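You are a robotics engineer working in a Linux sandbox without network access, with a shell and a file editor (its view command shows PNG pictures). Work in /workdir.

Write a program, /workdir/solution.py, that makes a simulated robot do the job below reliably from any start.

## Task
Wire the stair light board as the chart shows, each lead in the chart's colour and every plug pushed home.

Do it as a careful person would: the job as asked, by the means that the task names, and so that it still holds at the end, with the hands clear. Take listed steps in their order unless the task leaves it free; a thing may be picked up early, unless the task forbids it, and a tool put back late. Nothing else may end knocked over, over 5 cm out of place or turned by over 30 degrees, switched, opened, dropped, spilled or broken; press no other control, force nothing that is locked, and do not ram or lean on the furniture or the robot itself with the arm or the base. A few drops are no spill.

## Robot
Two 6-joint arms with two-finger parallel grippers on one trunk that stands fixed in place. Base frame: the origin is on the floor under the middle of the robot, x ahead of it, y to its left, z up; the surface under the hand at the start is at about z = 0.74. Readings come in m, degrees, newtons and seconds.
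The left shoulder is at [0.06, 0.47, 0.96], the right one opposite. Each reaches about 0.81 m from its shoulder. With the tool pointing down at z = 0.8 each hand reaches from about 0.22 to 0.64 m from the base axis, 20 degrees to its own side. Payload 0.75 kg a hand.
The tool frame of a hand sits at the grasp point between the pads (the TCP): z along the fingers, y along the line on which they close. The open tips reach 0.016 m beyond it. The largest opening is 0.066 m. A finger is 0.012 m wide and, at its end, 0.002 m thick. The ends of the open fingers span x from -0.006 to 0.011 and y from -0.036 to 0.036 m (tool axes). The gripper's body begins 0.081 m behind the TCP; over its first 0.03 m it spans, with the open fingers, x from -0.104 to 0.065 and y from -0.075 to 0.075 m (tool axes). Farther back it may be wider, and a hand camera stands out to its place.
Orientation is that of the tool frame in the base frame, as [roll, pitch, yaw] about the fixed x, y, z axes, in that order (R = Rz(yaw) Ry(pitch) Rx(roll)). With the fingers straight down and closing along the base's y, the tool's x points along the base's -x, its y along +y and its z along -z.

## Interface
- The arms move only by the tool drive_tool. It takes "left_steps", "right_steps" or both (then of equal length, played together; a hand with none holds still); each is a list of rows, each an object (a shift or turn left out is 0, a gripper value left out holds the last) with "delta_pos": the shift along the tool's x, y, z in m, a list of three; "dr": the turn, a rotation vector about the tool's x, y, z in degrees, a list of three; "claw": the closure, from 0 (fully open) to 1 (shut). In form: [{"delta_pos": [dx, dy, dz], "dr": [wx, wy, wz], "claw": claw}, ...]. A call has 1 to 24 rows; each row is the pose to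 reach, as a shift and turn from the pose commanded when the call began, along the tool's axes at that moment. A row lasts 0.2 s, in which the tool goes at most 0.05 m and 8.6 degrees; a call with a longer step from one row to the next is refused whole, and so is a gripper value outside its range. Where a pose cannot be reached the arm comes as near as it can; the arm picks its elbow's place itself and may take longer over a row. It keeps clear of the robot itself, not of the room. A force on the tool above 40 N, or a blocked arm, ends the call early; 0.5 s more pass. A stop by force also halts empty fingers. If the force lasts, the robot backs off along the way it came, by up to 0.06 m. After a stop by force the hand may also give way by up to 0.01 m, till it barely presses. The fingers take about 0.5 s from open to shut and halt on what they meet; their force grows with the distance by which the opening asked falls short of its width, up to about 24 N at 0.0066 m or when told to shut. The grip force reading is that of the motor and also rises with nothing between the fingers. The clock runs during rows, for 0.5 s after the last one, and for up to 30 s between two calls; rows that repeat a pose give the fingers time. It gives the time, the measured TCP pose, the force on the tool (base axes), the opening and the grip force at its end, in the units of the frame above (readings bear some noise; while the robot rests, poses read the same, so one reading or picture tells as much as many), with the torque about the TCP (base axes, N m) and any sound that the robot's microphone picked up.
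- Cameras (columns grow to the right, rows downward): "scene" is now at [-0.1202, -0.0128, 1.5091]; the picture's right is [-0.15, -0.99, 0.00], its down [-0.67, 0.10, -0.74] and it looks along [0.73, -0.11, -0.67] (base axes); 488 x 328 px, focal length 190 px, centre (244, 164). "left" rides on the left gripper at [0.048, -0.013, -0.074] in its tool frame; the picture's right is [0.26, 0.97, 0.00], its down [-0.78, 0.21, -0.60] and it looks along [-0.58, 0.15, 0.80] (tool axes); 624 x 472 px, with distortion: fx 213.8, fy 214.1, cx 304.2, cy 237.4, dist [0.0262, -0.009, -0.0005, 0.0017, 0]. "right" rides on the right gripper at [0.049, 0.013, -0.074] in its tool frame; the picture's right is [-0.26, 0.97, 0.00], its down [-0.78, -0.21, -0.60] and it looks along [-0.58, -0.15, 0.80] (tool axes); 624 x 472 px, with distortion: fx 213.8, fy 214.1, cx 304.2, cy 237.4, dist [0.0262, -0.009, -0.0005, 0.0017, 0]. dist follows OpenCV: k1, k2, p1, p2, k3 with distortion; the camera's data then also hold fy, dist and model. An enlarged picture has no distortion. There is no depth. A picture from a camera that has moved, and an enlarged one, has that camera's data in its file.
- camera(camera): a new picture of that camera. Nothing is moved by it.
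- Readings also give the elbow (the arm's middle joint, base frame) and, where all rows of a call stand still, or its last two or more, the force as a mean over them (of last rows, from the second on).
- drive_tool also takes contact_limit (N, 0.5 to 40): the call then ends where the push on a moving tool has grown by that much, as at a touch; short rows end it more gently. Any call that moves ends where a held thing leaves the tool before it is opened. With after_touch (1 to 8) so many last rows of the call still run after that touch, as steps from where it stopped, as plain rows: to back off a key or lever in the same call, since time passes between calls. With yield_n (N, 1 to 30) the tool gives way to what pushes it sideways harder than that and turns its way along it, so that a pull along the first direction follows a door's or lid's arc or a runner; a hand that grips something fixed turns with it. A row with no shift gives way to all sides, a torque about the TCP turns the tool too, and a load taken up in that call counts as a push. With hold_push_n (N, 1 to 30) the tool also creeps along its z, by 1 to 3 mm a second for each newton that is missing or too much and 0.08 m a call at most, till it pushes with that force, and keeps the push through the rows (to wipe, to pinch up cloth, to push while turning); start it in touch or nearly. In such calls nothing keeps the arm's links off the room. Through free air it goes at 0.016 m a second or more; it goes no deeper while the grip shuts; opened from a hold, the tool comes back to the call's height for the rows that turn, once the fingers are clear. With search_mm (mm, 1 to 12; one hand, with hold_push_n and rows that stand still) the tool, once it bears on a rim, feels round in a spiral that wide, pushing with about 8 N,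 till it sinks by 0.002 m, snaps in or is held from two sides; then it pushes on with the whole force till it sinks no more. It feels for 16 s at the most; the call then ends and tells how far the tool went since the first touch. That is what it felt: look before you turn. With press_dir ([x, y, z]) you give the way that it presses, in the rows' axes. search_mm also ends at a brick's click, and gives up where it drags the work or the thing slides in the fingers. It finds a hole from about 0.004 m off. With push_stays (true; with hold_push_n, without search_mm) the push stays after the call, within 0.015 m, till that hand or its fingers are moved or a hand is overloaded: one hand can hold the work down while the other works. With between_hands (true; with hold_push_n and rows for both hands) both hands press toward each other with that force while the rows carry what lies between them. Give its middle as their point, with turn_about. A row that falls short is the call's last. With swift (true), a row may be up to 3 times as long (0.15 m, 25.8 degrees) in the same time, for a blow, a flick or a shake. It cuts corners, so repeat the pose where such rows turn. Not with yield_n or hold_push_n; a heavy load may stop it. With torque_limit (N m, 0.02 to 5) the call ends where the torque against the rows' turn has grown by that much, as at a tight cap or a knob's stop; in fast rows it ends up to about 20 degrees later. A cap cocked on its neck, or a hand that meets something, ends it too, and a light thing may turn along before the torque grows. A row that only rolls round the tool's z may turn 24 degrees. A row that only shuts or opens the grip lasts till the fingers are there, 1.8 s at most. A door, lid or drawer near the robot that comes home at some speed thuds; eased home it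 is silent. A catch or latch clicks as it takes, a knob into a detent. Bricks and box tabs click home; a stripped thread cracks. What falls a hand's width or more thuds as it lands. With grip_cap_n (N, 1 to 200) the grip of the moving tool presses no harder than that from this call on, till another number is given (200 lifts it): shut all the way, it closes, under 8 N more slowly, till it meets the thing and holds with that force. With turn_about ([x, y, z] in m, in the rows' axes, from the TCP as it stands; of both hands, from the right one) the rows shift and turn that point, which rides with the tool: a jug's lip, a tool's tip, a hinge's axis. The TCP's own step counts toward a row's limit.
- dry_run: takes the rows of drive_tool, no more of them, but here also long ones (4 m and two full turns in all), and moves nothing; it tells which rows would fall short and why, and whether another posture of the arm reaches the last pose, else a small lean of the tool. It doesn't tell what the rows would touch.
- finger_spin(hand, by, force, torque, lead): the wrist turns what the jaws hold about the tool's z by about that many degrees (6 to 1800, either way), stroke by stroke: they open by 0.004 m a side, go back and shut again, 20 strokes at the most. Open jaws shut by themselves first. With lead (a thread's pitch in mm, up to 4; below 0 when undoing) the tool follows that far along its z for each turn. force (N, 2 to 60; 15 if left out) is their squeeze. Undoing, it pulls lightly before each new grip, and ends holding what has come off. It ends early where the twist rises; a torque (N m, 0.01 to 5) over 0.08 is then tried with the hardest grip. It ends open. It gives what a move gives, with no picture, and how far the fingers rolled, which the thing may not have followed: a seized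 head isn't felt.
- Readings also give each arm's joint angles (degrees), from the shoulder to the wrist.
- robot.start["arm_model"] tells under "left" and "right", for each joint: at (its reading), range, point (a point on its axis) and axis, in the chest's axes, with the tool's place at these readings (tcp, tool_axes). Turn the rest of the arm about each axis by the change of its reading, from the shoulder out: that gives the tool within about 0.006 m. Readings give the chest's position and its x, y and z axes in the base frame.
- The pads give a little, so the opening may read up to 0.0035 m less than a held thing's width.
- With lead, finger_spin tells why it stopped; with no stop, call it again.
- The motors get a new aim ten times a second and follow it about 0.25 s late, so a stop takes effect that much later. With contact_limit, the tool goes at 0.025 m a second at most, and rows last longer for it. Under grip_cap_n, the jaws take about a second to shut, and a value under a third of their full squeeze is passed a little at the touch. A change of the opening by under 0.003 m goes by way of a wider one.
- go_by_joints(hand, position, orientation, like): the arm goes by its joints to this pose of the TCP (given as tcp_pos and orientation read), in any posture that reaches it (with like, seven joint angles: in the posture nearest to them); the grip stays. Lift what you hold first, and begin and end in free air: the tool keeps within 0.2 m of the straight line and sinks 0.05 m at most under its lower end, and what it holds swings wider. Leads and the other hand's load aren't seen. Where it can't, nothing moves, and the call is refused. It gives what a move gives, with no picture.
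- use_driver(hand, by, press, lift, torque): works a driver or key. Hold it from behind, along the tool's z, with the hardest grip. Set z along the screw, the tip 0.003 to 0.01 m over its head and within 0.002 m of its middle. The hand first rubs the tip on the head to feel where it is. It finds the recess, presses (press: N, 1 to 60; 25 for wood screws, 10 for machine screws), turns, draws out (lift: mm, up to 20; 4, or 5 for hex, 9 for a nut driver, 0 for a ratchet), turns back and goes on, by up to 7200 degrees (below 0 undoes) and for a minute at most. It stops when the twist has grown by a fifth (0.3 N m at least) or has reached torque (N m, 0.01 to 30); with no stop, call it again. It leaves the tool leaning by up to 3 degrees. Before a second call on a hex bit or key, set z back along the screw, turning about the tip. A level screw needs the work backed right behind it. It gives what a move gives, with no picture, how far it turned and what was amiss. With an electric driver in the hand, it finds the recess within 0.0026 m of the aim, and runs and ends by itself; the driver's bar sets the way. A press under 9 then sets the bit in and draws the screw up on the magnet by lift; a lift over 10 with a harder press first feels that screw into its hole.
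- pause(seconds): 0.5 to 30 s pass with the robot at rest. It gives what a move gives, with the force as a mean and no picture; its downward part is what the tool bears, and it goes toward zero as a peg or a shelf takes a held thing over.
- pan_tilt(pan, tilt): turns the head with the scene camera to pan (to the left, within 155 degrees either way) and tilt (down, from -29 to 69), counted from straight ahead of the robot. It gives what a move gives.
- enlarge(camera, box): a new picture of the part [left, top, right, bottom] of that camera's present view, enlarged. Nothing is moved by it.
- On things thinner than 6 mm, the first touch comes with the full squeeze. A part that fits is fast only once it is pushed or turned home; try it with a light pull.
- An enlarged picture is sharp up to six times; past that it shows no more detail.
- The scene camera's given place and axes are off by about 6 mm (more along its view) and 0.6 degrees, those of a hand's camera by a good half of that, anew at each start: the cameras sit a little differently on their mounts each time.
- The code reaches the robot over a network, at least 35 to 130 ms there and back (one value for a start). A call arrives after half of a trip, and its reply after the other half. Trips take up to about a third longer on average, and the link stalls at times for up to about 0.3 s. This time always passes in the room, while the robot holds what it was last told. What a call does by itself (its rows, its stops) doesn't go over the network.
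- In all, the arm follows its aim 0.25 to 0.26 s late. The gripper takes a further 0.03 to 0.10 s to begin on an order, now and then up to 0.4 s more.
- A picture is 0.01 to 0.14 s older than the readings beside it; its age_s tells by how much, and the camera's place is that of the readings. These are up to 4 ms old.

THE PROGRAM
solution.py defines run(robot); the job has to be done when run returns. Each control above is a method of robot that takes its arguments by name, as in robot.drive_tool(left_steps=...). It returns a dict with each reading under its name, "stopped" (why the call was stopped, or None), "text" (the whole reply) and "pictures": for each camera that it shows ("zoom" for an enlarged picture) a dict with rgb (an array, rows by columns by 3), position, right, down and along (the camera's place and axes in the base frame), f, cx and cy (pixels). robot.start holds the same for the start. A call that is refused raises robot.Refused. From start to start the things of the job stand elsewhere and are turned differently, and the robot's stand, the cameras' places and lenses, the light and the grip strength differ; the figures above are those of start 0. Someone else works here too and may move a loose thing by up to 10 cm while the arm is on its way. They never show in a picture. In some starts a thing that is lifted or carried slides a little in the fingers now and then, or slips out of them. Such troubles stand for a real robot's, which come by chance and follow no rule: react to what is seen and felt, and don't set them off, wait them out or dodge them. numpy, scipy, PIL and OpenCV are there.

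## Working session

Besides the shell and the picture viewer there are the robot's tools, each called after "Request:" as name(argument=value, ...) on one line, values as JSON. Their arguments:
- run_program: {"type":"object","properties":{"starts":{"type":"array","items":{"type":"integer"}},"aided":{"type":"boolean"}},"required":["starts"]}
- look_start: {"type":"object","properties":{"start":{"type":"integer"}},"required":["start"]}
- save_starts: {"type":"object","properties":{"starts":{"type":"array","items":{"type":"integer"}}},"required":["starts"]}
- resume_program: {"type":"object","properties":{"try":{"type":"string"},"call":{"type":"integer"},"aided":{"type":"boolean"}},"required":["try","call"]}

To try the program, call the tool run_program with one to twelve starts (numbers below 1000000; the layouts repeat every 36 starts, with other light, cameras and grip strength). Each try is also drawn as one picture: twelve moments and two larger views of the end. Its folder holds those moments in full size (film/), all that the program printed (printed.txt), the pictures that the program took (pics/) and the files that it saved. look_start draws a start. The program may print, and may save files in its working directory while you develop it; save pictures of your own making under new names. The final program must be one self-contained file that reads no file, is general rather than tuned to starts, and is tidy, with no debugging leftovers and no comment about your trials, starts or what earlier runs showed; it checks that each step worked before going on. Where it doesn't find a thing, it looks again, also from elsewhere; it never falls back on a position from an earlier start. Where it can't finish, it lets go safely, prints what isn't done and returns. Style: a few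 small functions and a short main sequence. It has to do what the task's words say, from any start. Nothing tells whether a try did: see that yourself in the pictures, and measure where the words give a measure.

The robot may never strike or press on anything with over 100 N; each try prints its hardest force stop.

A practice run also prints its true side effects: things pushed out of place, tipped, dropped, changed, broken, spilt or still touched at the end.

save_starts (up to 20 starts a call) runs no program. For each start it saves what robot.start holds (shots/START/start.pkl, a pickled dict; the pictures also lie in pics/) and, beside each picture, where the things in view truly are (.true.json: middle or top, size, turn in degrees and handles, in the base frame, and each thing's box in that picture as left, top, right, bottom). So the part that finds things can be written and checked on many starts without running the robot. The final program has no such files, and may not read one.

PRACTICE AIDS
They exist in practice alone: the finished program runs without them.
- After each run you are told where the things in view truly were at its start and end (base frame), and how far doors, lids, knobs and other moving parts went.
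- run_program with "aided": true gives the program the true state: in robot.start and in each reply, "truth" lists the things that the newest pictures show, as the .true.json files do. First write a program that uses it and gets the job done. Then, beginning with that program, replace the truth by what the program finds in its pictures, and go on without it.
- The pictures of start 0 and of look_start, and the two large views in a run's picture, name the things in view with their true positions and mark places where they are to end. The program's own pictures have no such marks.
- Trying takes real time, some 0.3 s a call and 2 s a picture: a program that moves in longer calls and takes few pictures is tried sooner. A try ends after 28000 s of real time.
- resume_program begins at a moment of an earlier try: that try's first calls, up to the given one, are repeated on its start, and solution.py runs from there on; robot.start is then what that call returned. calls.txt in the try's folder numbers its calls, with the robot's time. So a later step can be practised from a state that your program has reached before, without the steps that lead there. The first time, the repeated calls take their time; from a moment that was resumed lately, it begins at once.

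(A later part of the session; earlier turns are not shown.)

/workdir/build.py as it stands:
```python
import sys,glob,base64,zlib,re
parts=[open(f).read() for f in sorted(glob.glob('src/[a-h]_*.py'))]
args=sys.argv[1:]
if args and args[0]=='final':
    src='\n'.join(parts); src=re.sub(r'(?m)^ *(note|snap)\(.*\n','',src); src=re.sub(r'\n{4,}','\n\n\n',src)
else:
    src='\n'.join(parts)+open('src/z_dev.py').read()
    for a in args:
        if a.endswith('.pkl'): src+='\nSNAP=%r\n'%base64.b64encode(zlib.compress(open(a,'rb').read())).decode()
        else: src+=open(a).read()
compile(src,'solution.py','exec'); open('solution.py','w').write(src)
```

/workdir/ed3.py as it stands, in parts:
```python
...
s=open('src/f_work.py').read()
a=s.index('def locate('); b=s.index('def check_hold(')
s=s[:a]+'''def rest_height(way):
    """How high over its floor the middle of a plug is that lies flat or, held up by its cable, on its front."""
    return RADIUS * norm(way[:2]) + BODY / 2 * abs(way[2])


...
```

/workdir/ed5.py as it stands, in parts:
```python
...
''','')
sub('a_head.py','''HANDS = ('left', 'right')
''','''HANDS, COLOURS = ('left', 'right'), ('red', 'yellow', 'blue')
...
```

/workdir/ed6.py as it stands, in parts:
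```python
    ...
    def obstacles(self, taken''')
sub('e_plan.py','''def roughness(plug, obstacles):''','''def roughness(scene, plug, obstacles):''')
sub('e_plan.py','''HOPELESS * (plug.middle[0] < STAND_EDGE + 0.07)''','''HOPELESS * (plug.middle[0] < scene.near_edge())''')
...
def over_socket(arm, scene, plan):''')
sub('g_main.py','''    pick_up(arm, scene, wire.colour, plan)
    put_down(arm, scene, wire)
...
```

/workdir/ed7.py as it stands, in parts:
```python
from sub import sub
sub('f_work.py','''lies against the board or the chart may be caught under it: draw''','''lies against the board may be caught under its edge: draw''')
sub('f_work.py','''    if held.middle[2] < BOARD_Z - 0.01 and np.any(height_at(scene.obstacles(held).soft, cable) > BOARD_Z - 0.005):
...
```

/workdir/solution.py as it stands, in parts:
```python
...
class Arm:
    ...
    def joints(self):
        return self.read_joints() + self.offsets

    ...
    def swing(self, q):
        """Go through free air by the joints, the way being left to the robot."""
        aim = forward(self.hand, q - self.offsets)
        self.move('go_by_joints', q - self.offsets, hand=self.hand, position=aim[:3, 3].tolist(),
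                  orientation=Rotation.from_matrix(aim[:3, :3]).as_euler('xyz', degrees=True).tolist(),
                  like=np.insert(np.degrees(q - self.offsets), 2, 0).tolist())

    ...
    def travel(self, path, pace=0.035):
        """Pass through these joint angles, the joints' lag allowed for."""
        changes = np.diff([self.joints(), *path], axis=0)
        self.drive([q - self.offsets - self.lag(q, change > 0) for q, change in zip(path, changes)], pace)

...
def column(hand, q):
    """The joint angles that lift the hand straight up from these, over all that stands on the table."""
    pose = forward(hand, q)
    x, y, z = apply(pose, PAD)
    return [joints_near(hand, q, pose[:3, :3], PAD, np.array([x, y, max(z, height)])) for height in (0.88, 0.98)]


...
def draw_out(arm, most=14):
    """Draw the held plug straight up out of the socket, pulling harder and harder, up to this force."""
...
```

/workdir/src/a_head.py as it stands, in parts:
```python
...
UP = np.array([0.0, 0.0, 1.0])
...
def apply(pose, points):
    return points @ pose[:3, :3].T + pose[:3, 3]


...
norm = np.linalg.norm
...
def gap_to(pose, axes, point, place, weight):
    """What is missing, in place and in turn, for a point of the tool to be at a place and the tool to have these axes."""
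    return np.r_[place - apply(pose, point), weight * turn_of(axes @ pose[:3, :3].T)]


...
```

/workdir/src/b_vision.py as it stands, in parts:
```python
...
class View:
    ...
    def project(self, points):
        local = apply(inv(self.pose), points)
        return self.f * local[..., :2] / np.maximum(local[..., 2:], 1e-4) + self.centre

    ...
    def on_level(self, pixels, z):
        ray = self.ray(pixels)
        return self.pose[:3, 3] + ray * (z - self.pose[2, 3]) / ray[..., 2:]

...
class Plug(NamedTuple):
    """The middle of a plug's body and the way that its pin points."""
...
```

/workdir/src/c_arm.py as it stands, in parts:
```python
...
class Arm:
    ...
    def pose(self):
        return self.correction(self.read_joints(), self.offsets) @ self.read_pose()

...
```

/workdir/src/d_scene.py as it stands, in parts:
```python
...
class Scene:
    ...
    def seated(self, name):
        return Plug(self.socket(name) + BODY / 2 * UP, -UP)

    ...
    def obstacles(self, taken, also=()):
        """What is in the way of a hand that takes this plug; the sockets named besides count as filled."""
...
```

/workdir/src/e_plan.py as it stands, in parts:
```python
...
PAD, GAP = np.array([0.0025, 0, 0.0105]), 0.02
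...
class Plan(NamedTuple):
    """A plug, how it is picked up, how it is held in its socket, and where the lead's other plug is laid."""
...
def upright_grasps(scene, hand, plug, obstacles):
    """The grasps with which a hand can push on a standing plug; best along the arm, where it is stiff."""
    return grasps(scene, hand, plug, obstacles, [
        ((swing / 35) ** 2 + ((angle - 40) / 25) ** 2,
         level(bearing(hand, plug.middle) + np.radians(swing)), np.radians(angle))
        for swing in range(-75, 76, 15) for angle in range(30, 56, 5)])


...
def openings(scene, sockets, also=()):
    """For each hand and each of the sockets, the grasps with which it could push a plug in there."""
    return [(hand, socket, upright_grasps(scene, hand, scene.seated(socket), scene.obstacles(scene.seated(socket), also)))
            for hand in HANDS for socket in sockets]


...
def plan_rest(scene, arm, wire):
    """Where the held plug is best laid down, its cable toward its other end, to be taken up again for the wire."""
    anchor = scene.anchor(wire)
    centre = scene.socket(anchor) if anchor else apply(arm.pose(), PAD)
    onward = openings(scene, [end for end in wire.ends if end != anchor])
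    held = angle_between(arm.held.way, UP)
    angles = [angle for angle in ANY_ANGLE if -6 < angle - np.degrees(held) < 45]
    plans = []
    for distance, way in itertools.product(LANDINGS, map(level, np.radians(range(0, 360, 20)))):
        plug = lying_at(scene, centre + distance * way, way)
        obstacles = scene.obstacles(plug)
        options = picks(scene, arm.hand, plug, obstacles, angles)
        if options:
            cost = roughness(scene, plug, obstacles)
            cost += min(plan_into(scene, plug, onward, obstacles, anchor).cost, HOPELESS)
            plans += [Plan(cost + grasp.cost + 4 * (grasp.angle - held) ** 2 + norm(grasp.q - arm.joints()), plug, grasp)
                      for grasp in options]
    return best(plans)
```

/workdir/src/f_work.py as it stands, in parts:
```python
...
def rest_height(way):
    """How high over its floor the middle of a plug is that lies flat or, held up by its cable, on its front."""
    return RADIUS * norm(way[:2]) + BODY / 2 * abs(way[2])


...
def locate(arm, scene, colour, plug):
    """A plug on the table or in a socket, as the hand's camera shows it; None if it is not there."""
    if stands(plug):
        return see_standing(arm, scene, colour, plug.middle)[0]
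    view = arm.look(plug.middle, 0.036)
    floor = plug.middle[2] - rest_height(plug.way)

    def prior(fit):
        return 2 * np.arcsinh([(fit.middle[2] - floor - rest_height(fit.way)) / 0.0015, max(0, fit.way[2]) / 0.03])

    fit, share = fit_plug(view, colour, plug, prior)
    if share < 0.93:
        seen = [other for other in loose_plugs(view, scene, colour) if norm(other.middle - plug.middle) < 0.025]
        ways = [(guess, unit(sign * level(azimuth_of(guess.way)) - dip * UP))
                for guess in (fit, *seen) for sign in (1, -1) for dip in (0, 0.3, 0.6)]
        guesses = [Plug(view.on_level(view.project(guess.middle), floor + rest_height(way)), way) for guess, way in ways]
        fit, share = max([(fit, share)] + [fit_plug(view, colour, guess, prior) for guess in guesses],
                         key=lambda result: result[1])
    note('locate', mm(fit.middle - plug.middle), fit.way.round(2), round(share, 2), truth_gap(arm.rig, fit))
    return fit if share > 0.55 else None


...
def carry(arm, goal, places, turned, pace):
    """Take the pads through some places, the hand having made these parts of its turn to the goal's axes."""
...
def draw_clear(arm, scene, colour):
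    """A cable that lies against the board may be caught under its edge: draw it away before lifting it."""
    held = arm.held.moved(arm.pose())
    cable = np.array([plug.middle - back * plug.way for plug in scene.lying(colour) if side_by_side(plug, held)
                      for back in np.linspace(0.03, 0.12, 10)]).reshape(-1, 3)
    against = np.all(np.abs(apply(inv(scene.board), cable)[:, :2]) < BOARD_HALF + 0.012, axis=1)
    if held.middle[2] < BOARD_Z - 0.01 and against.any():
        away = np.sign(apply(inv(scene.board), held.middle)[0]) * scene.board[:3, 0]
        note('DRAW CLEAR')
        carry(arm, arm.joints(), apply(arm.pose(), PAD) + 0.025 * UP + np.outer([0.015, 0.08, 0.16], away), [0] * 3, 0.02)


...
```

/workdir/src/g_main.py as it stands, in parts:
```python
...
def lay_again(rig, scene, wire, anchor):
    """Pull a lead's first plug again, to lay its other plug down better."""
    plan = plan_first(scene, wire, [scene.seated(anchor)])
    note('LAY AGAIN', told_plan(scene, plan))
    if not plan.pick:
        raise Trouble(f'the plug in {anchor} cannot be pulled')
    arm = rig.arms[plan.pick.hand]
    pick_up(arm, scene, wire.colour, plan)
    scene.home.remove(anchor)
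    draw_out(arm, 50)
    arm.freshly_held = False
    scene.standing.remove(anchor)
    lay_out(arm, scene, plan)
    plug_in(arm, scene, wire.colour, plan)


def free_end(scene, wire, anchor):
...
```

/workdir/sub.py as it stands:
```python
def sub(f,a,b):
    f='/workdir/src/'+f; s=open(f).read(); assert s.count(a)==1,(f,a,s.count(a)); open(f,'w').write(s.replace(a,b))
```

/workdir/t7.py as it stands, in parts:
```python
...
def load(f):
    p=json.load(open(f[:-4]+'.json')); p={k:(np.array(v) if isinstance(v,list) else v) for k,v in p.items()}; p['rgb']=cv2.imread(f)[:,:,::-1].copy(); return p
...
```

```bash
cd /workdir; cat src/b_vision.py; cat odd.sh brief.sh seg.py prep.sh src/x_step.py
```

```text
# ---------------------------------------------------------------- pictures

class View:
    """A picture without distortion and the pose of the camera that took it."""

    def __init__(self, picture, pose):
        self.rgb, self.pose = picture['rgb'], pose
        self.f, self.centre = picture['f'], np.array([picture['cx'], picture['cy']]) - 0.5

    def at(self, pose):
        """The same picture with the camera's pose put right."""
        view = copy.copy(self)
        view.pose = pose
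        return view

    def project(self, points):
        local = apply(inv(self.pose), points)
        return self.f * local[..., :2] / np.maximum(local[..., 2:], 1e-4) + self.centre

    def ray(self, pixels):
        flat = (pixels - self.centre) / self.f
        return np.concatenate([flat, np.ones_like(flat[..., :1])], -1) @ self.pose[:3, :3].T

    def on_level(self, pixels, z):
        ray = self.ray(pixels)
        return self.pose[:3, 3] + ray * (z - self.pose[2, 3]) / ray[..., 2:]

    def pixel_size(self, point):
        return apply(inv(self.pose), point)[2] / self.f

    def shows(self, pixels):
        return np.all((pixels > 1) & (pixels < np.array(self.rgb.shape[1::-1]) - 2), axis=-1)

    def sample(self, pixels, image=None):
        pixels = np.clip(pixels, -9, 9999).astype(np.float32)
        return cv2.remap(self.rgb if image is None else image, pixels, None, cv2.INTER_LINEAR)

    def flatten(self, plane, half, step):
        """The picture laid onto the x-y plane of a frame, and the place of each pixel in it."""
        x, y = np.meshgrid(np.arange(-half[0], half[0], step), np.arange(-half[1], half[1], step))
        places = np.dstack([x, y, np.zeros_like(x)])
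        return self.sample(self.project(apply(plane, places))), places


def camera_pose(picture):
    axes = np.array([picture['right'], picture['down'], picture['along']]).T
    return frame(picture['position'], turn(turn_of(axes)))


def disc(diameter):
    size = max(1, int(diameter) | 1)
    return cv2.getStructuringElement(cv2.MORPH_ELLIPSE, (size, size))


def colour_mask(rgb, colour):
    r, g, b = np.moveaxis(rgb.astype(np.float32), -1, 0)
    if colour == 'red':
        mask = (r > 1.5 * np.maximum(g, b) + 15) & (g < 1.6 * b + 20)
    elif colour == 'yellow':
        mask = (np.minimum(r, g) > 1.55 * b + 15) & (g > 0.6 * r) & (r > 0.85 * g)
    else:
        mask = (b > 1.3 * g + 6) & (b > 1.6 * r + 25)
    return mask.astype(np.uint8)


def colour_strength(rgb, colour):
    weights = {'red': (1, -0.5, -0.5), 'yellow': (0.5, 0.5, -1), 'blue': (-1, 0, 1)}[colour]
    return rgb.astype(np.float32) @ np.array(weights, np.float32)


def tends_to(rgb, colour):
    """Where this one of the leads' colours is the nearest."""
    strengths = [colour_strength(rgb, other) / np.sqrt(2 if other == 'blue' else 1.5) for other in COLOURS]
    return np.argmax(strengths, axis=0) == COLOURS.index(colour)


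def cable_mask(view, colour, near):
    """What has a lead's colour, thin lines that blend with their ground included, with a margin."""
    width = 0.008 / view.pixel_size(near)
    ridges = cv2.morphologyEx(colour_strength(view.rgb, colour), cv2.MORPH_TOPHAT, disc(width)) > 30
    return cv2.dilate(colour_mask(view.rgb, colour) | (ridges & tends_to(view.rgb, colour)), disc(width))


def find_edges(view, image, pixels, normals, reach, inside=None):
    """Where the image falls off most steeply along each normal, and how steeply."""
    steps = np.arange(-reach - 2, reach + 2.01, 0.5)
    line = pixels[:, None] + steps[None, :, None] * normals[:, None]
    profile = view.sample(line, image)
    fall = cv2.GaussianBlur(profile[:, :-2] - profile[:, 2:], (5, 1), 1.0)
    score = fall * np.exp(-0.5 * (steps[1:-1] / (reach + 1)) ** 2)
    if inside is not None:
        score = score * (view.sample(line - 2.5 * normals[:, None], inside)[:, 1:-1] > 0.5)
    best = 1 + np.argmax(score[:, 1:-1], axis=1)
    rows = np.arange(len(best))
    a, b, c = fall[rows, best - 1], fall[rows, best], fall[rows, best + 1]
    offset = steps[best + 1] + 0.5 * np.clip(0.5 * (a - c) / np.minimum(a - 2 * b + c, -1e-3), -1, 1)
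    found = pixels + offset[:, None] * normals
    return found, np.where(view.shows(found) & (score[rows, best] > 0), b, 0)


# ---------------------------------------------------------------- finding the board

def dark_discs(view, plane, half, step=0.0007):
    """The middles, in the plane's frame, of dark round spots about the size of a socket."""
    flat, places = view.flatten(plane, half, step)
    grey = flat.max(axis=2)
    white = cv2.morphologyEx(grey, cv2.MORPH_CLOSE, np.ones((int(0.03 / step),) * 2))
    dark = ((grey < 0.6 * white) & (white > 70)).astype(np.uint8)
    dark = cv2.morphologyEx(dark, cv2.MORPH_OPEN, disc(0.003 / step))
    spots = []
    for outline in cv2.findContours(dark, cv2.RETR_EXTERNAL, cv2.CHAIN_APPROX_NONE)[0]:
        area = cv2.contourArea(outline)
        if 0.55 < area * step ** 2 / (np.pi * DISC_RADIUS ** 2) < 1.6:
            middle, (short, long), _ = cv2.fitEllipse(outline)
            if short > 0.68 * long and abs(area / (np.pi / 4 * short * long) - 1) < 0.035:
                spots.append(places[0, 0] + step * np.array([*middle, 0]))
    return np.array(spots).reshape(-1, 3)


def vivid(rgb):
    return (np.ptp(rgb, axis=-1) > 0.42 * rgb.max(axis=-1)).astype(np.uint8)


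def coloured_dots(view, plane, half, step=0.0007):
    """The middles, in the plane's frame, of the dots with which the chart draws its plugs."""
    flat, places = view.flatten(plane, half, step)
    depth = step * cv2.distanceTransform(vivid(flat), cv2.DIST_L2, 5)
    peaks = (depth > 0.0052) & (depth > cv2.dilate(depth, disc(0.016 / step)) - 0.001)
    count, labels, _, middles = cv2.connectedComponentsWithStats(peaks.astype(np.uint8))
    return np.array([places[0, 0] + step * np.array([*middles[n], 0]) for n in range(1, count)
                     if depth[labels == n].max() < 0.0105]).reshape(-1, 3)


def match_sockets(spots, yaws, farthest):
    """The turn and shift of the socket pattern that fits the spots best."""
    best, most = np.eye(4), 0
    for yaw in np.radians(yaws):
        pattern = SOCKET_POINTS @ about(2, yaw).T
        shifts = (spots[:, None] - pattern).reshape(-1, 3)
        gaps = norm(spots[None, :, None] - pattern[None, None] - shifts[:, None, None], axis=-1)
        scores = np.exp(-(gaps.min(axis=2) / 0.012) ** 2).sum(axis=1) - norm(shifts, axis=1)
        scores[norm(shifts, axis=1) > farthest] = 0
        if scores.size and scores.max() > most:
            best, most = frame(shifts[scores.argmax()], about(2, yaw)), scores.max()
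    return best


def sight_sockets(view, plane, find_spots, farthest, yaws=(-5, 0, 5)):
    """The pose of the socket pattern as this picture shows it, the sockets seen and their pixels; or None."""
    plane = plane @ match_sockets(find_spots(view, plane, BOARD_HALF + farthest), yaws, farthest)
    for gate in (0.018, 0.008, 0.003):
        spots = find_spots(view, plane, BOARD_HALF + 0.01, 0.0005)
        gaps = norm(spots[:, None] - SOCKET_POINTS, axis=-1)
        near = gaps.min(axis=1) < gate
        if near.sum() < 5:
            return None
        points = SOCKET_POINTS[gaps.argmin(axis=1)[near]]
        pixels = view.project(apply(plane, spots[near]))

        def misfit(six):
            return np.r_[(view.project(apply(plane @ nudge(six), points)) - pixels).ravel(), six[3:]]

        fit = least_squares(misfit, np.zeros(6), loss='soft_l1')
        plane = plane @ nudge(fit.x)
    return (plane, points, pixels) if np.abs(fit.fun).max() < 1.5 else None


# ---------------------------------------------------------------- finding plugs

class Plug(NamedTuple):
    """The middle of a plug's body and the way that its pin points."""
    middle: np.ndarray
    way: np.ndarray

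    @property
    def tip(self):
        return self.middle + (BODY / 2 + PIN) * self.way

    def moved(self, pose):
        return Plug(apply(pose, self.middle), pose[:3, :3] @ self.way)

    def changed(self, five):
        return Plug(self.middle + five[:3], unit(self.way + five[3:] @ square_to(self.way)))


def stands(plug):
    return plug.way[2] < -0.93


def silhouette(view, plug):
    """Points on the outline of a plug, from its middle, and their outward normals in the picture."""
    side = unit(np.cross(plug.way, view.pose[:3, 3] - plug.middle))
    angles = np.linspace(0, 2 * np.pi, 60, endpoint=False)
    ring = np.outer(np.cos(angles), side) + np.outer(np.sin(angles), np.cross(plug.way, side))
    corners = np.concatenate([along * plug.way + radius * ring for along, radius in BODY_PROFILE])
    hull = cv2.convexHull(view.project(plug.middle + corners).astype(np.float32), returnPoints=False)[:, 0]
    corners = corners[np.r_[hull, hull[0]]]
    sides = np.diff(view.project(plug.middle + corners), axis=0)
    lengths = norm(sides, axis=1) * np.where(np.abs(np.diff(corners @ plug.way)) > BODY / 2, 0.4, 1)
    stations = np.interp((np.arange(100) + 0.5) / 100 * lengths.sum(), np.r_[0, np.cumsum(lengths)],
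                         np.arange(len(corners)))
    index = stations.astype(int)
    points = corners[index] + (stations - index)[:, None] * np.diff(corners, axis=0)[index]
    bare = np.abs(points @ side) > np.where(points @ plug.way > 0, 0.0024, 0.0042)
    points, tangents = points[bare], sides[index[bare]]
    for sign in (-1, 1):
        sleeve = np.linspace(-0.0185 * plug.way + sign * 0.0035 * side, -0.0245 * plug.way + sign * 0.00265 * side, 8)
        points = np.r_[points, sleeve]
        tangents = np.r_[tangents, np.gradient(view.project(plug.middle + sleeve), axis=0)]
    normals = unit(tangents)[:, ::-1] * [1, -1]
    outward = view.project(plug.middle + points) - view.project(plug.middle)
    return points, normals * np.sign(np.sum(normals * outward, axis=1))[:, None]


class Sight(NamedTuple):
    """A view of a thing: an image that falls off at its outline, where its inside may be, and that outline."""
    view: View
    image: np.ndarray
    inside: np.ndarray
    outline: Callable

    def edges(self, thing, slack):
        """A measure of how far the thing, moved a little, is from the edges near it; and how many were sought."""
        points, normals = self.outline(thing)
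        if len(points) < 5:
            return lambda new: np.zeros(0), 0
        reach = slack / self.view.pixel_size(thing.middle)
        found, fall = find_edges(self.view, self.image, self.view.project(thing.middle + points), normals,
                                 max(1.5, reach), self.inside)

        def gaps(new):
            moved = new.middle + points + np.cross(np.cross(thing.way, new.way), points)
            return np.sum((self.view.project(moved) - found) * normals, axis=1)[fall > 3] / max(0.4, 0.2 * reach)

        return gaps, len(points)


def fit_outline(sights, guess, prior, slack):
    """Fit a round thing's outline to the sights; also gives the share of it that fits in each."""
    thing = guess
    for part in (1, 0.7, 0.4, 0.2, 0.1, 0.05):
        edges = [sight.edges(thing, part * slack) for sight in sights]

        def misfit(five):
            new = thing.changed(five)
            gaps = np.concatenate([measure(new) for measure, _ in edges])
            return np.r_[np.sign(gaps) * np.sqrt(np.log1p(gaps ** 2)), prior(new), five * [30, 30, 30, 1, 1]]

        thing = thing.changed(least_squares(misfit, np.zeros(5), x_scale=[1e-3] * 3 + [0.05] * 2, max_nfev=12).x)
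    return thing, [np.sum(np.abs(measure(thing)) < 2.47) / max(sought, 30) for measure, sought in edges]


def sight_of_plug(view, colour):
    def outline(plug):
        points, normals = silhouette(view, plug)
        return points - 0.45 * view.pixel_size(plug.middle) * normals @ view.pose[:3, :2].T, normals

    return Sight(view, colour_strength(view.rgb, colour), np.float32(colour_mask(view.rgb, colour)), outline)


def sight_of_held(view, colour, tool):
    """The sight of a plug in a hand at this pose, allowing for what the fingers hide and shade."""
    def outline(plug):
        points, normals = silhouette(view, plug)
        local, eye = apply(inv(tool), plug.middle + points), apply(inv(tool), view.pose[:3, 3])
        x, y, z = np.linspace(local, local + 0.05 * unit(eye - local), 20).T
        hidden = np.any((np.abs(y) > 0.0056) & (np.abs(y) < 0.016 - 0.41 * z) & (z < 0.017)
                        & (np.abs(x - 0.0025) < 0.0113 - 0.13 * z), axis=1)
        return points[~hidden], normals[~hidden]

    image = np.minimum(colour_strength(view.rgb, colour) * 180 / (view.rgb.max(axis=2) + np.float32(30)), 90)
    return Sight(view, image, np.float32(image > 25), outline)


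def fit_plug(view, colour, guess, prior):
    plug, (share,) = fit_outline([sight_of_plug(view, colour)], guess, prior, 0.004)
    return plug, share


def fit_socket(view, guess, slack=0.005):
    """The middle of the socket's dark disc near the guess, and the share of its rim that was seen."""
    ring = DISC_RADIUS * np.array([level(angle) for angle in np.linspace(0, 2 * np.pi, 60, endpoint=False)])

    def outline(socket):
        pixels = view.project(socket.middle + ring)
        normals = unit(np.roll(pixels, 1, axis=0) - np.roll(pixels, -1, axis=0))[:, ::-1] * [1, -1]
        return ring, normals * np.sign(np.sum(normals * (pixels - pixels.mean(axis=0)), axis=1))[:, None]

    grey = view.rgb.max(axis=2).astype(np.float32)
    white = np.percentile(view.sample(view.project(guess + 2 * ring)[None], grey), 70)
    sight = Sight(view, -np.minimum(grey, white), np.float32(grey < 0.5 * white), outline)
    socket, (share,) = fit_outline([sight], Plug(guess, UP),
                                   lambda fit: [(fit.middle[2] - guess[2]) / 0.0005, *fit.way[:2] * 500], slack)
    return socket.middle, share
for s in "$@"; do echo "== $s"; sh brief.sh $s | grep -vE "pushed True 1[2-6]|calibrated" | awk '{ if ($2=="PLAN" && $3+0<9 && $3!="NONE") next; if ($2=="LANDED" && $3!="None") next; print}' | cut -c1-135; done
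grep -E "PLAN|LANDED|TROUBLE|STOPPED|FETCH|LAY AGAIN|PRESS|PUT DOWN|DRAW CLEAR|pushed|MOVED|calibrated|HEARD (thud|pop)" runs/$1/notes.txt | sed 's/array(//g; s/np.float64//g; s/; the commanded.*//' | cut -c1-150
import sys,re,glob
d=glob.glob('/workdir/runs/'+sys.argv[1]+'*')[0]
for r in sys.argv[2:]:
    a,b=map(int,r.split('-')); print('--',r)
    for l in open(d+'/notes.txt'):
        m=re.match(r'\[(\d+)\]',l)
        if m and a<=int(m[1])<=b: print(l.rstrip().replace('array(','').replace('np.float64','')[:190])
python3 - <<EE
import pickle
S=pickle.load(open('runs/$1/snaps.pkl','rb')); open('v/snap.pkl','wb').write(S[$2])
EE
python3 build.py v/snap.pkl ${3:-src/x_step.py}
MAXTROUBLE, MAXCALLS = 7, 1000
def _run(robot):
    rig, scene = unsnap(robot, zlib.decompress(base64.b64decode(SNAP)))
    wire = next(w for w in scene.wires if not scene.home.issuperset(w.ends))
    lay_wire(rig, scene, wire)
    snap(rig, scene)
```

```bash
cd /workdir; python3 seg.py 030_start30 178-200; cat > t60.py <<'E'
import pickle,sys,glob,numpy as np
np.set_printoptions(precision=1,suppress=True,linewidth=200)
d=glob.glob('runs/'+sys.argv[1]+'*')[0]; a,b=map(int,sys.argv[2].split('-'))
L=pickle.load(open(d+'/log.pkl','rb'))
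for n in range(a,b+1):
    name,k,r,c=L[n-1]
    if name!='drive_tool': continue
    h='left' if 'left_steps' in k else 'right'
    q=np.delete(r[h+'_joint angles'],2)
    c2=np.degrees(L[n][3][h])
    t=r['text']
    print(n,h,len(k[h+'_steps']),q-c2,r[h+'_force'],r.get('heard'),'|',t[:260].replace('\n',' ') if len(sys.argv)>3 else '')
E
python3 t60.py 030_start30 180-196 t
```

```text
-- 178-200
[178] gripped 0.0108 [ 3.8  0.  14. ] th 30 piv [ 3.7 -0.7]
[179] pull 2 [-0.7  0.   0.2] [0.7, 0.9, -4.9]
[180] pull 5 [-0.8  0.   0.4] [8.3, 8.0, -6.6]
[181] pull 8 [-0.6 -0.1  0.4] [10.1, 8.5, -7.9]
[182] pull 11 [-0.8 -0.1  0.5] [5.5, 6.0, -10.7]
[183] pull 14 [-0.9 -0.3  1.8] [5.8, 3.9, -10.4]
[184] pull 17 [-0.9 -0.3  2.1] [4.8, 3.2, -20.0]
[185] pull 20 [-0.9 -0.2  2.9] [2.9, 3.1, -19.9]
[186] pull 23 [-0.6 -0.1  3.7] [4.2, 3.2, -22.9]
[187] pull 26 [-0.5  0.1  4.2] [6.8, 5.2, -21.9]
[188] pull 29 [1.2 1.3 6.7] [7.6, 6.0, -23.2]
[189] pull 32 [1.8 2.  7.6] [12.5, 11.1, -27.4]
[190] pull 35 [2.3 2.3 8.3] [10.5, 8.9, -29.7]
[191] HEARD pop
[191] pull 38 [ 4.5  4.2 11.4] [14.4, 13.3, -30.3]
[192] pull 41 [ 9.9  8.5 18.9] [27.0, 22.7, -32.2]
[194] hang ([[[  48.,    0., -194.])]], 'mate side', (0.0), 'trail', (98.0))
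[195] STOPPED stopped in row 21 (right hand): the force on the tool passed its limit at 40 N (the readings are from after the stop); the commanded pose is now the measured one
[195] TROUBLE stopped in row 21 (right hand): the force on the tool passed its limit at 40 N (the readings are from after the stop); the commanded pose is now the measured one
[196] pull 2 [ 3.1  3.1 16.9] [3.1, 3.3, -5.3]
[196] PUT DOWN 5.5 right [ 0.347 -0.094  0.781] th70 g0 (0.5)
180 right 1 [ 0.2  2.7  0.  -0.4  0.6  0.3] [8.3, 8.0, -6.6] None | time_s: 338.6 left_tcp_pos: [0.2906, 0.4272, 1.0974] left_orientation: [-175.2, 48.5, 119.9] left_force: [-0.4, -0.2, 0.1] left_wrist_torque: [-0.02, -0.01, 0.03] left_width: 0.0194 left_gripper_force: 0.1 left_joint angles: [-29.0, -31.2, 0.0, 124.6, 48.3, 91
181 right 1 [ 0.1  3.1  0.2  0.6  0.5 -0.6] [10.1, 8.5, -7.9] None | time_s: 339.5 left_tcp_pos: [0.2906, 0.4272, 1.0974] left_orientation: [-175.2, 48.5, 119.9] left_force: [-0.1, 0.7, 1.2] left_wrist_torque: [-0.03, 0.0, -0.02] left_width: 0.0194 left_gripper_force: 0.1 left_joint angles: [-29.0, -31.2, 0.0, 124.6, 48.3, 91.8
182 right 1 [-0.1  3.3  0.5  0.5  0.5 -0.6] [5.5, 6.0, -10.7] None | time_s: 340.4 left_tcp_pos: [0.2906, 0.4272, 1.0974] left_orientation: [-175.2, 48.5, 119.9] left_force: [0.1, 0.4, -0.3] left_wrist_torque: [0.01, 0.02, -0.05] left_width: 0.0194 left_gripper_force: 0.1 left_joint angles: [-29.0, -31.2, 0.0, 124.6, 48.3, 91.8
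183 right 1 [ 0.1  3.6  0.7  0.2  0.8 -0.3] [5.8, 3.9, -10.4] None | time_s: 341.3 left_tcp_pos: [0.2906, 0.4272, 1.0974] left_orientation: [-175.2, 48.5, 119.9] left_force: [0.7, 0.7, 0.5] left_wrist_torque: [0.0, -0.01, -0.02] left_width: 0.0194 left_gripper_force: 0.1 left_joint angles: [-29.0, -31.2, 0.0, 124.6, 48.3, 91.8,
184 right 1 [ 0.2  3.9  1.  -0.2  0.6  0.5] [4.8, 3.2, -20.0] None | time_s: 342.1 left_tcp_pos: [0.2906, 0.4272, 1.0974] left_orientation: [-175.2, 48.5, 119.9] left_force: [0.0, 0.0, -0.1] left_wrist_torque: [0.01, -0.01, -0.04] left_width: 0.0194 left_gripper_force: 0.0 left_joint angles: [-29.0, -31.2, 0.0, 124.6, 48.3, 91.
185 right 1 [ 0.1  4.4  1.1  0.3  0.8 -0. ] [2.9, 3.1, -19.9] None | time_s: 343.0 left_tcp_pos: [0.2906, 0.4272, 1.0974] left_orientation: [-175.2, 48.5, 119.9] left_force: [-0.4, -0.6, 0.8] left_wrist_torque: [-0.01, 0.02, -0.04] left_width: 0.0194 left_gripper_force: 0.1 left_joint angles: [-29.0, -31.2, 0.0, 124.6, 48.3, 91
186 right 1 [0.1 4.6 1.1 0.1 1.2 0.1] [4.2, 3.2, -22.9] None | time_s: 343.9 left_tcp_pos: [0.2906, 0.4272, 1.0974] left_orientation: [-175.2, 48.5, 119.9] left_force: [-0.4, 0.0, 0.5] left_wrist_torque: [0.03, -0.01, -0.01] left_width: 0.0194 left_gripper_force: 0.2 left_joint angles: [-29.0, -31.2, 0.0, 124.6, 48.3, 91.
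187 right 1 [ 0.1  5.2  1.2 -0.5  1.2  0.5] [6.8, 5.2, -21.9] None | time_s: 344.9 left_tcp_pos: [0.2906, 0.4272, 1.0974] left_orientation: [-175.2, 48.5, 119.9] left_force: [-0.2, -0.9, -1.1] left_wrist_torque: [0.04, -0.02, 0.04] left_width: 0.0194 left_gripper_force: 0.0 left_joint angles: [-29.0, -31.2, 0.0, 124.6, 48.3, 91
188 right 1 [ 0.   5.4  1.1  0.5  1.2 -0.3] [7.6, 6.0, -23.2] None | time_s: 345.9 left_tcp_pos: [0.2906, 0.4272, 1.0974] left_orientation: [-175.2, 48.5, 119.9] left_force: [0.6, 0.3, -0.2] left_wrist_torque: [0.01, 0.02, 0.02] left_width: 0.0194 left_gripper_force: 0.1 left_joint angles: [-29.0, -31.2, 0.0, 124.6, 48.3, 91.8,
189 right 1 [ 0.1  6.1  1.4 -0.1  0.8  0.2] [12.5, 11.1, -27.4] None | time_s: 346.8 left_tcp_pos: [0.2906, 0.4272, 1.0974] left_orientation: [-175.2, 48.5, 119.9] left_force: [0.7, 0.2, 0.5] left_wrist_torque: [-0.02, 0.01, 0.04] left_width: 0.0194 left_gripper_force: 0.0 left_joint angles: [-29.0, -31.2, 0.0, 124.6, 48.3, 91.8,
190 right 1 [ 0.3  6.6  1.5 -0.3  0.9  0.5] [10.5, 8.9, -29.7] None | time_s: 347.7 left_tcp_pos: [0.2906, 0.4272, 1.0974] left_orientation: [-175.2, 48.5, 119.9] left_force: [0.6, -0.3, -0.2] left_wrist_torque: [-0.02, 0.05, 0.01] left_width: 0.0194 left_gripper_force: 0.0 left_joint angles: [-29.0, -31.2, 0.0, 124.6, 48.3, 91.
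191 right 1 [ 0.1  6.9  1.2  0.2  1.  -0.3] [14.4, 13.3, -30.3] pop | time_s: 348.5 left_tcp_pos: [0.2906, 0.4272, 1.0974] left_orientation: [-175.2, 48.5, 119.9] left_force: [0.2, -0.3, -0.4] left_wrist_torque: [-0.02, -0.01, -0.02] left_width: 0.0194 left_gripper_force: 0.0 left_joint angles: [-29.0, -31.2, 0.0, 124.6, 48.3, 9
192 right 1 [0.1 7.6 0.4 0.1 0.5 0.1] [27.0, 22.7, -32.2] None | time_s: 349.4 left_tcp_pos: [0.2906, 0.4272, 1.0974] left_orientation: [-175.2, 48.5, 119.9] left_force: [-0.5, 0.0, 0.4] left_wrist_torque: [-0.04, 0.0, -0.01] left_width: 0.0194 left_gripper_force: 0.1 left_joint angles: [-29.0, -31.2, 0.0, 124.6, 48.3, 91.8
193 right 15 [-1.6  8.8 -0.3  2.5  0.7 -0.8] [9.3, 13.9, 4.8] None | time_s: 354.0 left_tcp_pos: [0.2906, 0.4272, 1.0974] left_orientation: [-175.2, 48.5, 119.9] left_force: [-0.4, -0.3, -0.2] left_wrist_torque: [0.0, 0.01, 0.01] left_width: 0.0194 left_gripper_force: 0.0 left_joint angles: [-29.0, -31.2, 0.0, 124.6, 48.3, 91.8
195 right 21 [0. 0. 0. 0. 0. 0.] [1.7, 2.5, 0.8] None | time_s: 364.7 left_tcp_pos: [0.2906, 0.4272, 1.0974] left_orientation: [-175.2, 48.5, 119.9] left_force: [0.3, -0.4, -0.4] left_wrist_torque: [0.02, 0.01, 0.02] left_width: 0.0194 left_gripper_force: 0.0 left_joint angles: [-29.0, -31.2, 0.0, 124.6, 48.3, 91.8
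196 right 2 [ 0.1  1.   0.7 -0.1 -0.2 -0.1] [3.1, 3.3, -5.3] None | time_s: 365.8 left_tcp_pos: [0.2906, 0.4272, 1.0974] left_orientation: [-175.2, 48.5, 119.9] left_force: [-0.1, -0.3, -0.3] left_wrist_torque: [-0.03, 0.0, 0.02] left_width: 0.0194 left_gripper_force: 0.0 left_joint angles: [-29.0, -31.2, 0.0, 124.6, 48.3, 91.
```

```bash
cd /workdir; python3 - <<'E'
import pickle,numpy as np
L=pickle.load(open('runs/030_start30/log.pkl','rb'))
for n in (190,191,192,193,194):
    name,k,r,c=L[n-1]
    t=r['text']
    print(n,name,[ (np.round(s['delta_pos'],4).tolist(), np.round(s['dr'],1).tolist()) for s in k.get('right_steps',[])][:2])
    print('   ',[l for l in t.split('\n') if not l.startswith(('left_','chest','head'))][:14])
    print('   cmd after', np.degrees(L[n][3]['right']).round(1))
E
```

```text
190 drive_tool [([-0.0044, -0.0004, -0.0033], [0.0, -0.6, 0.0])]
    ['time_s: 347.7', 'right_tcp_pos: [0.478, -0.1243, 0.8127]', 'right_orientation: [-179.1, 29.3, -140.7]', 'right_force: [10.5, 8.9, -29.7]', 'right_wrist_torque: [-0.01, 0.14, -0.04]', 'right_width: 0.011', 'right_gripper_force: 25.3', 'right_joint angles: [40.1, 33.2, 0.0, 96.5, -3.5, 21.1, 4.0]', 'right_elbow: [0.2244, -0.3314, 1.1766]', "right joints allow a turn about the tool's z of: [170.0, -180.0]"]
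   cmd after [39.8 26.6 95.  -3.2 20.2  3.5]
191 drive_tool [([-0.0045, 0.0008, -0.0033], [-0.0, -0.5, 0.1])]
    ['time_s: 348.5', 'right_tcp_pos: [0.4802, -0.1224, 0.8158]', 'right_orientation: [-179.2, 29.7, -140.7]', 'right_force: [14.4, 13.3, -30.3]', 'right_wrist_torque: [-0.06, 0.01, 0.04]', 'right_width: 0.011', 'right_gripper_force: 25.1', 'right_joint angles: [40.0, 33.1, 0.0, 96.0, -3.2, 21.3, 3.6]', 'right_elbow: [0.2237, -0.3347, 1.1802]', "right joints allow a turn about the tool's z of: [170.0, -180.0]", 'heard: pop']
   cmd after [39.9 26.2 94.8 -3.4 20.3  3.9]
192 drive_tool [([-0.0067, -0.0007, -0.0062], [0.0, -0.7, -0.0])]
    ['time_s: 349.4', 'right_tcp_pos: [0.4855, -0.118, 0.8233]', 'right_orientation: [-179.4, 30.9, -141.0]', 'right_force: [27.0, 22.7, -32.2]', 'right_wrist_torque: [0.03, 0.06, -0.02]', 'right_width: 0.0105', 'right_gripper_force: 24.9', 'right_joint angles: [40.0, 33.0, 0.0, 94.9, -3.2, 21.2, 3.8]', 'right_elbow: [0.2226, -0.332, 1.1803]', "right joints allow a turn about the tool's z of: [170.0, -180.0]"]
   cmd after [39.9 25.4 94.5 -3.3 20.7  3.7]
193 drive_tool [([-0.0143, 0.0001, -0.0191], [0.2, 1.5, -0.0]), ([-0.0275, 0.0003, -0.04], [0.3, 3.1, -0.0])]
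    ['time_s: 354.0', 'right_tcp_pos: [0.3361, 0.0024, 1.0705]', 'right_orientation: [174.0, 22.9, -119.8]', 'right_force: [9.3, 13.9, 4.8]', 'right_wrist_torque: [-0.21, 0.04, 0.0]', 'right_width: 0.0105', 'right_gripper_force: 24.6', 'right_joint angles: [57.0, 23.4, 0.0, 58.6, 7.5, 75.7, -4.9]', 'right_elbow: [0.1553, -0.3236, 1.2136]', "right joints allow a turn about the tool's z of: [180.0, -170.0]"]
   cmd after [58.6 14.6 58.9  5.  75.  -4.1]
194 pause []
    ['time_s: 359.2', 'right_tcp_pos: [0.3358, 0.002, 1.071]', 'right_orientation: [173.9, 22.9, -119.8]', 'right_force: [7.1, 10.7, 2.1]', 'right_mean force: [7.97, 12.48, 4.08]', 'right_wrist_torque: [-0.17, 0.04, 0.0]', 'right_width: 0.0105', 'right_gripper_force: 25.2', 'right_joint angles: [57.0, 23.3, 0.0, 58.7, 7.5, 75.6, -4.9]', 'right_elbow: [0.1531, -0.3267, 1.2126]']
   cmd after [58.6 14.6 58.9  5.  75.  -4.1]
```

```bash
cd /workdir; cat > t61.py <<'E'
import pickle,sys,glob,re,numpy as np
np.set_printoptions(precision=1,suppress=True,linewidth=200)
for d in sorted(glob.glob('runs/0[23]*')):
    try: N=open(d+'/notes.txt').read().split('\n'); L=pickle.load(open(d+'/log.pkl','rb'))
    except Exception: continue
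    for l in N:
        m=re.match(r'\[(\d+)\] HEARD .*pop',l)
        if not m: continue
        n0=int(m[1]); print(d,n0)
        for n in range(n0-1,min(n0+4,len(L)-1)):
            name,k,r,c=L[n-1]
            if name!='drive_tool': continue
            h='left' if 'left_steps' in k else 'right'
            q=np.delete(r[h+'_joint angles'],2); c2=np.degrees(L[n][3][h])
            print('  ',n,h,len(k[h+'_steps']),(q-c2)[:3],q[1],r[h+'_force'],r.get('heard') or '',(r.get('stopped') or '')[:20])
E
python3 t61.py | tail -70
```

```text
   266 left 2 [-0.2  7.2  1. ] 30.2 [8.8, -13.5, -33.2]  
   267 left 2 [-0.2  2.5  0.2] 27.7 [4.1, -7.3, -4.0] pop 
   268 left 14 [-0.1  0.7  0.9] 40.1 [-6.7, 9.7, -5.8]  
   270 left 19 [ 0.1  0.5 -0.2] 26.1 [1.0, -0.9, 3.4]  
runs/026_start14 253
   252 left 1 [0.2 3.2 0.7] 22.3 [5.1, -8.0, -16.6]  
   253 left 1 [0.1 1.7 0.8] 19.0 [-0.8, 0.3, -6.0] pop 
   254 left 14 [0.4 1.  0.3] -9.5 [4.5, -5.8, 3.2]  
   256 left 21 [-0.   0.4  0.7] 27.1 [-3.7, 7.3, 1.0]  
runs/026_start14 288
   287 left 1 [0.3 7.1 1.2] 30.9 [8.9, -22.8, -31.4]  
   288 left 2 [0.2 1.8 0.3] 27.7 [3.1, -6.4, -4.5] pop 
   289 left 14 [-0.   2.1  0.1] 11.0 [6.3, -11.2, 3.4]  
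   291 left 24 [0.  0.2 0.3] 16.1 [-0.8, -1.6, 1.8]  
runs/026_start26 304
   303 left 1 [-0.   3.6  1.2] 29.1 [2.6, -3.6, -19.3]  
   304 left 1 [0.  1.7 0.8] 25.4 [1.0, -0.6, -4.9] pop 
   305 left 14 [-0.2 -0.1  2.5] 38.4 [-6.2, 9.6, -5.7]  
   307 left 19 [-0.2  0.2 -0.1] 24.2 [1.5, -1.9, 3.2]  
runs/026_start27 440
   439 left 2 [-0.2  4.7  0.6] 34.7 [12.3, -16.9, -20.1]  
   440 left 2 [-0.1  2.1  0.7] 29.1 [0.1, -0.7, -6.1] pop 
   441 left 12 [ 0.1  2.3 -1.5] 41.9 [4.1, -9.3, 2.0]  
   443 left 20 [ 0.2  0.2 -0.2] 30.4 [0.5, -3.0, 3.5]  
runs/026_start31 260
   259 right 1 [-0.   3.3  0.5] 21.9 [4.4, 4.7, -22.6]  
   260 right 1 [-0.1  1.7  0.4] 18.6 [0.2, -0.5, -6.7] pop 
   261 right 14 [0.5 0.2 0. ] -7.9 [0.5, 0.2, 3.0]  
   263 right 20 [-0.   0.2  0.6] 22.3 [-4.0, -4.9, 3.4]  
runs/029_start17 19
   18 right 1 [0.2 6.9 1.6] 41.9 [7.1, 10.7, -27.2]  
   19 right 3 [-0.1  2.   0.4] 41.3 [-1.5, -1.9, -4.7] pop 
   20 right 1 [-0.1  2.5  0.1] 40.7 [1.8, 2.3, -6.0]  
   21 right 23 [0.2 0.3 0.6] 59.0 [1.2, 1.7, 2.4]  
   22 right 1 [0.2 0.3 0.9] 60.1 [-6.5, -7.2, 2.6]  
runs/030_start13 369
   368 left 1 [0.  7.2 1.5] 36.2 [7.7, -11.7, -30.5]  
   369 left 1 [0. 0. 0.] 36.1 [1.5, -2.4, -0.6] pop stopped in row 1 (le
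   370 left 17 [-0.6  0.7  0.4] -1.5 [7.6, -6.3, 4.8]  
   372 left 21 [-0.  -0.7  1.4] 31.8 [-3.6, 8.3, 2.5]  
runs/030_start21 522
   521 left 5 [-0.  0.  0.] 49.6 [-0.4, 1.2, 1.1]  stopped in row 5 (le
   522 left 6 [0. 0. 0.] 49.5 [2.5, -4.4, 0.2] pop stopped in row 6 (le
   523 left 17 [ 0.1  1.1 -0.4] 11.6 [8.0, -10.0, 5.8]  
   525 left 21 [-0.  -0.6  1.2] 46.1 [-5.3, 11.1, 2.4]  
runs/030_start24 269
   268 left 1 [-0.3  6.8  1.3] 35.8 [10.4, -14.8, -28.5]  
   269 left 1 [-0.3  7.4  1.3] 35.7 [12.7, -18.5, -30.2] pop 
   270 left 1 [0. 0. 0.] 35.4 [1.3, -1.7, 0.9]  stopped in row 1 (le
   271 left 15 [-0.1 -0.7  1.8] 41.8 [-6.3, 11.7, -4.8]  
runs/030_start24 585
   584 left 1 [-0.2  7.1  1.6] 34.5 [11.0, -11.5, -29.7]  
   585 left 1 [0. 0. 0.] 34.1 [-1.8, 0.4, 0.9] pop stopped in row 1 (le
   586 left 17 [-0.2  0.7  0.1] -0.7 [8.0, -6.5, 5.3]  
   588 left 21 [ 0.  -0.1  0.3] 29.3 [-4.3, 6.4, 2.6]  
runs/030_start30 191
   190 right 1 [0.3 6.6 1.5] 33.2 [10.5, 8.9, -29.7]  
   191 right 1 [0.1 6.9 1.2] 33.1 [14.4, 13.3, -30.3] pop 
   192 right 1 [0.1 7.6 0.4] 33.0 [27.0, 22.7, -32.2]  
   193 right 15 [-1.6  8.8 -0.3] 23.4 [9.3, 13.9, 4.8]  
runs/030_start30 622
   621 left 1 [0.2 3.7 1. ] 29.8 [1.6, -2.0, -20.8]  
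   622 left 1 [0.1 1.8 0.5] 27.4 [-0.9, -1.0, -4.1] pop 
   623 left 16 [0.3 1.2 0.1] -14.9 [7.4, -3.9, 2.0]  
   625 left 22 [-0.1  0.1  0.8] 24.7 [-3.0, 4.8, 2.6]  
runs/031_start21 379
   378 left 1 [0. 0. 0.] 40.6 [-0.5, 1.1, 0.2]  stopped in row 1 (le
   379 left 5 [0. 0. 0.] 40.4 [-0.8, 0.9, 1.1] pop stopped in row 5 (le
   380 left 17 [-0.2 -0.2  0.8] 31.4 [-2.7, 1.6, -3.3]  
   382 left 19 [-0.2 -0.5 -0.4] 35.3 [1.0, -1.3, 3.2]  
```

```bash
cd /workdir; cp -r src old/src_032; python3 - <<'E'
from sub import sub
sub('g_main.py','''    draw_out(arm, 50)
    arm.freshly_held = False
    scene.standing.remove(anchor)
''','''    draw_out(arm, 50)
    scene.standing.remove(anchor)
    arm.freshly_held = False
    way_up = column(arm.hand, arm.joints())
    arm.travel(way_up)
    arm.swing(way_up[-1])  # An overload in the pull may have changed the command; this makes it exact again.
''')
E
cat > lint.py <<'E'
import ast,sys,re,builtins
src=open('solution.py').read(); tree=ast.parse(src)
for i,l in enumerate(src.split('\n'),1):
    if len(l)>120: print('long',i,len(l),l.strip()[:70])
defs=[]
for n in ast.walk(tree):
    if isinstance(n,(ast.FunctionDef,ast.ClassDef)): defs.append(n.name)
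for n in tree.body:
    if isinstance(n,ast.Assign):
        defs+=[t.id for x in n.targets for t in ast.walk(x) if isinstance(t,ast.Name)]
    if isinstance(n,(ast.Import,ast.ImportFrom)): defs+=[a.asname or a.name for a in n.names]
used=[n.id for n in ast.walk(tree) if isinstance(n,ast.Name) and isinstance(n.ctx,ast.Load)]+[n.attr for n in ast.walk(tree) if isinstance(n,ast.Attribute)]
print('unused',[d for d in defs if d not in used])
stored={n.id for n in ast.walk(tree) if isinstance(n,ast.Name) and isinstance(n.ctx,ast.Store)}|{a.arg for n in ast.walk(tree) if isinstance(n,ast.arguments) for a in n.args+[n.vararg,n.kwarg] if a}|{n.name for n in ast.walk(tree) if isinstance(n,ast.ExceptHandler)}
print('undefined',{n.id for n in ast.walk(tree) if isinstance(n,ast.Name) and isinstance(n.ctx,ast.Load)}-set(defs)-stored-set(dir(builtins)))
for f in ast.walk(tree):
    if isinstance(f,ast.FunctionDef):
        st={n.id for n in ast.walk(f) if isinstance(n,ast.Name) and isinstance(n.ctx,ast.Store)}|{a.arg for a in f.args.args}
        ld={n.id for n in ast.walk(f) if isinstance(n,ast.Name) and isinstance(n.ctx,ast.Load)}
        if st-ld-{'_','self'}: print('local unused',f.name,st-ld-{'_','self'})
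print(len(src.split('\n')),'lines')
E
python3 build.py final; python3 lint.py
```

```text
long 149 122 """What is missing, in place and in turn, for a point of the tool to b
long 1102 122 return [(hand, socket, upright_grasps(scene, hand, scene.seated(socket
long 1216 121 plans += [Plan(cost + grasp.cost + 4 * (grasp.angle - held) ** 2 + nor
long 1310 121 guesses = [Plug(view.on_level(view.project(guess.middle), floor + rest
long 1383 122 carry(arm, arm.joints(), apply(arm.pose(), PAD) + 0.025 * UP + np.oute
unused ['run', '__init__', '__init__', '__init__', '__init__']
undefined set()
1744 lines
```

```bash
cd /workdir; python3 - <<'E'
from sub import sub
sub('a_head.py','"""What is missing, in place and in turn, for a point of the tool to be at a place and the tool to have these axes."""','"""The shift and the turn that are missing for a point of the tool to be at a place, with these axes."""')
sub('e_plan.py','''    return [(hand, socket, upright_grasps(scene, hand, scene.seated(socket), scene.obstacles(scene.seated(socket), also)))
            for hand in HANDS for socket in sockets]
''','''    plugs = {socket: scene.seated(socket) for socket in sockets}
    return [(hand, socket, upright_grasps(scene, hand, plug, scene.obstacles(plug, also)))
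            for hand in HANDS for socket, plug in plugs.items()]
''')
sub('e_plan.py','''            plans += [Plan(cost + grasp.cost + 4 * (grasp.angle - held) ** 2 + norm(grasp.q - arm.joints()), plug, grasp)
                      for grasp in options]
''','''            plans += [Plan(cost + grasp.cost + 4 * (grasp.angle - held) ** 2 + norm(grasp.q - arm.joints()),
                           plug, grasp) for grasp in options]
''')
sub('f_work.py','''        guesses = [Plug(view.on_level(view.project(guess.middle), floor + rest_height(way)), way) for guess, way in ways]
''','''        guesses = [Plug(view.on_level(view.project(guess.middle), floor + rest_height(way)), way)
                   for guess, way in ways]
''')
sub('f_work.py','''        carry(arm, arm.joints(), apply(arm.pose(), PAD) + 0.025 * UP + np.outer([0.015, 0.08, 0.16], away), [0] * 3, 0.02)
''','''        places = apply(arm.pose(), PAD) + 0.025 * UP + np.outer([0.015, 0.08, 0.16], away)
        carry(arm, arm.joints(), places, np.zeros(len(places)), 0.02)
''')
E
python3 build.py final; python3 lint.py; python3 build.py src/x_lim.py
```

```text
unused ['run', '__init__', '__init__', '__init__', '__init__']
undefined set()
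1747 lines
```

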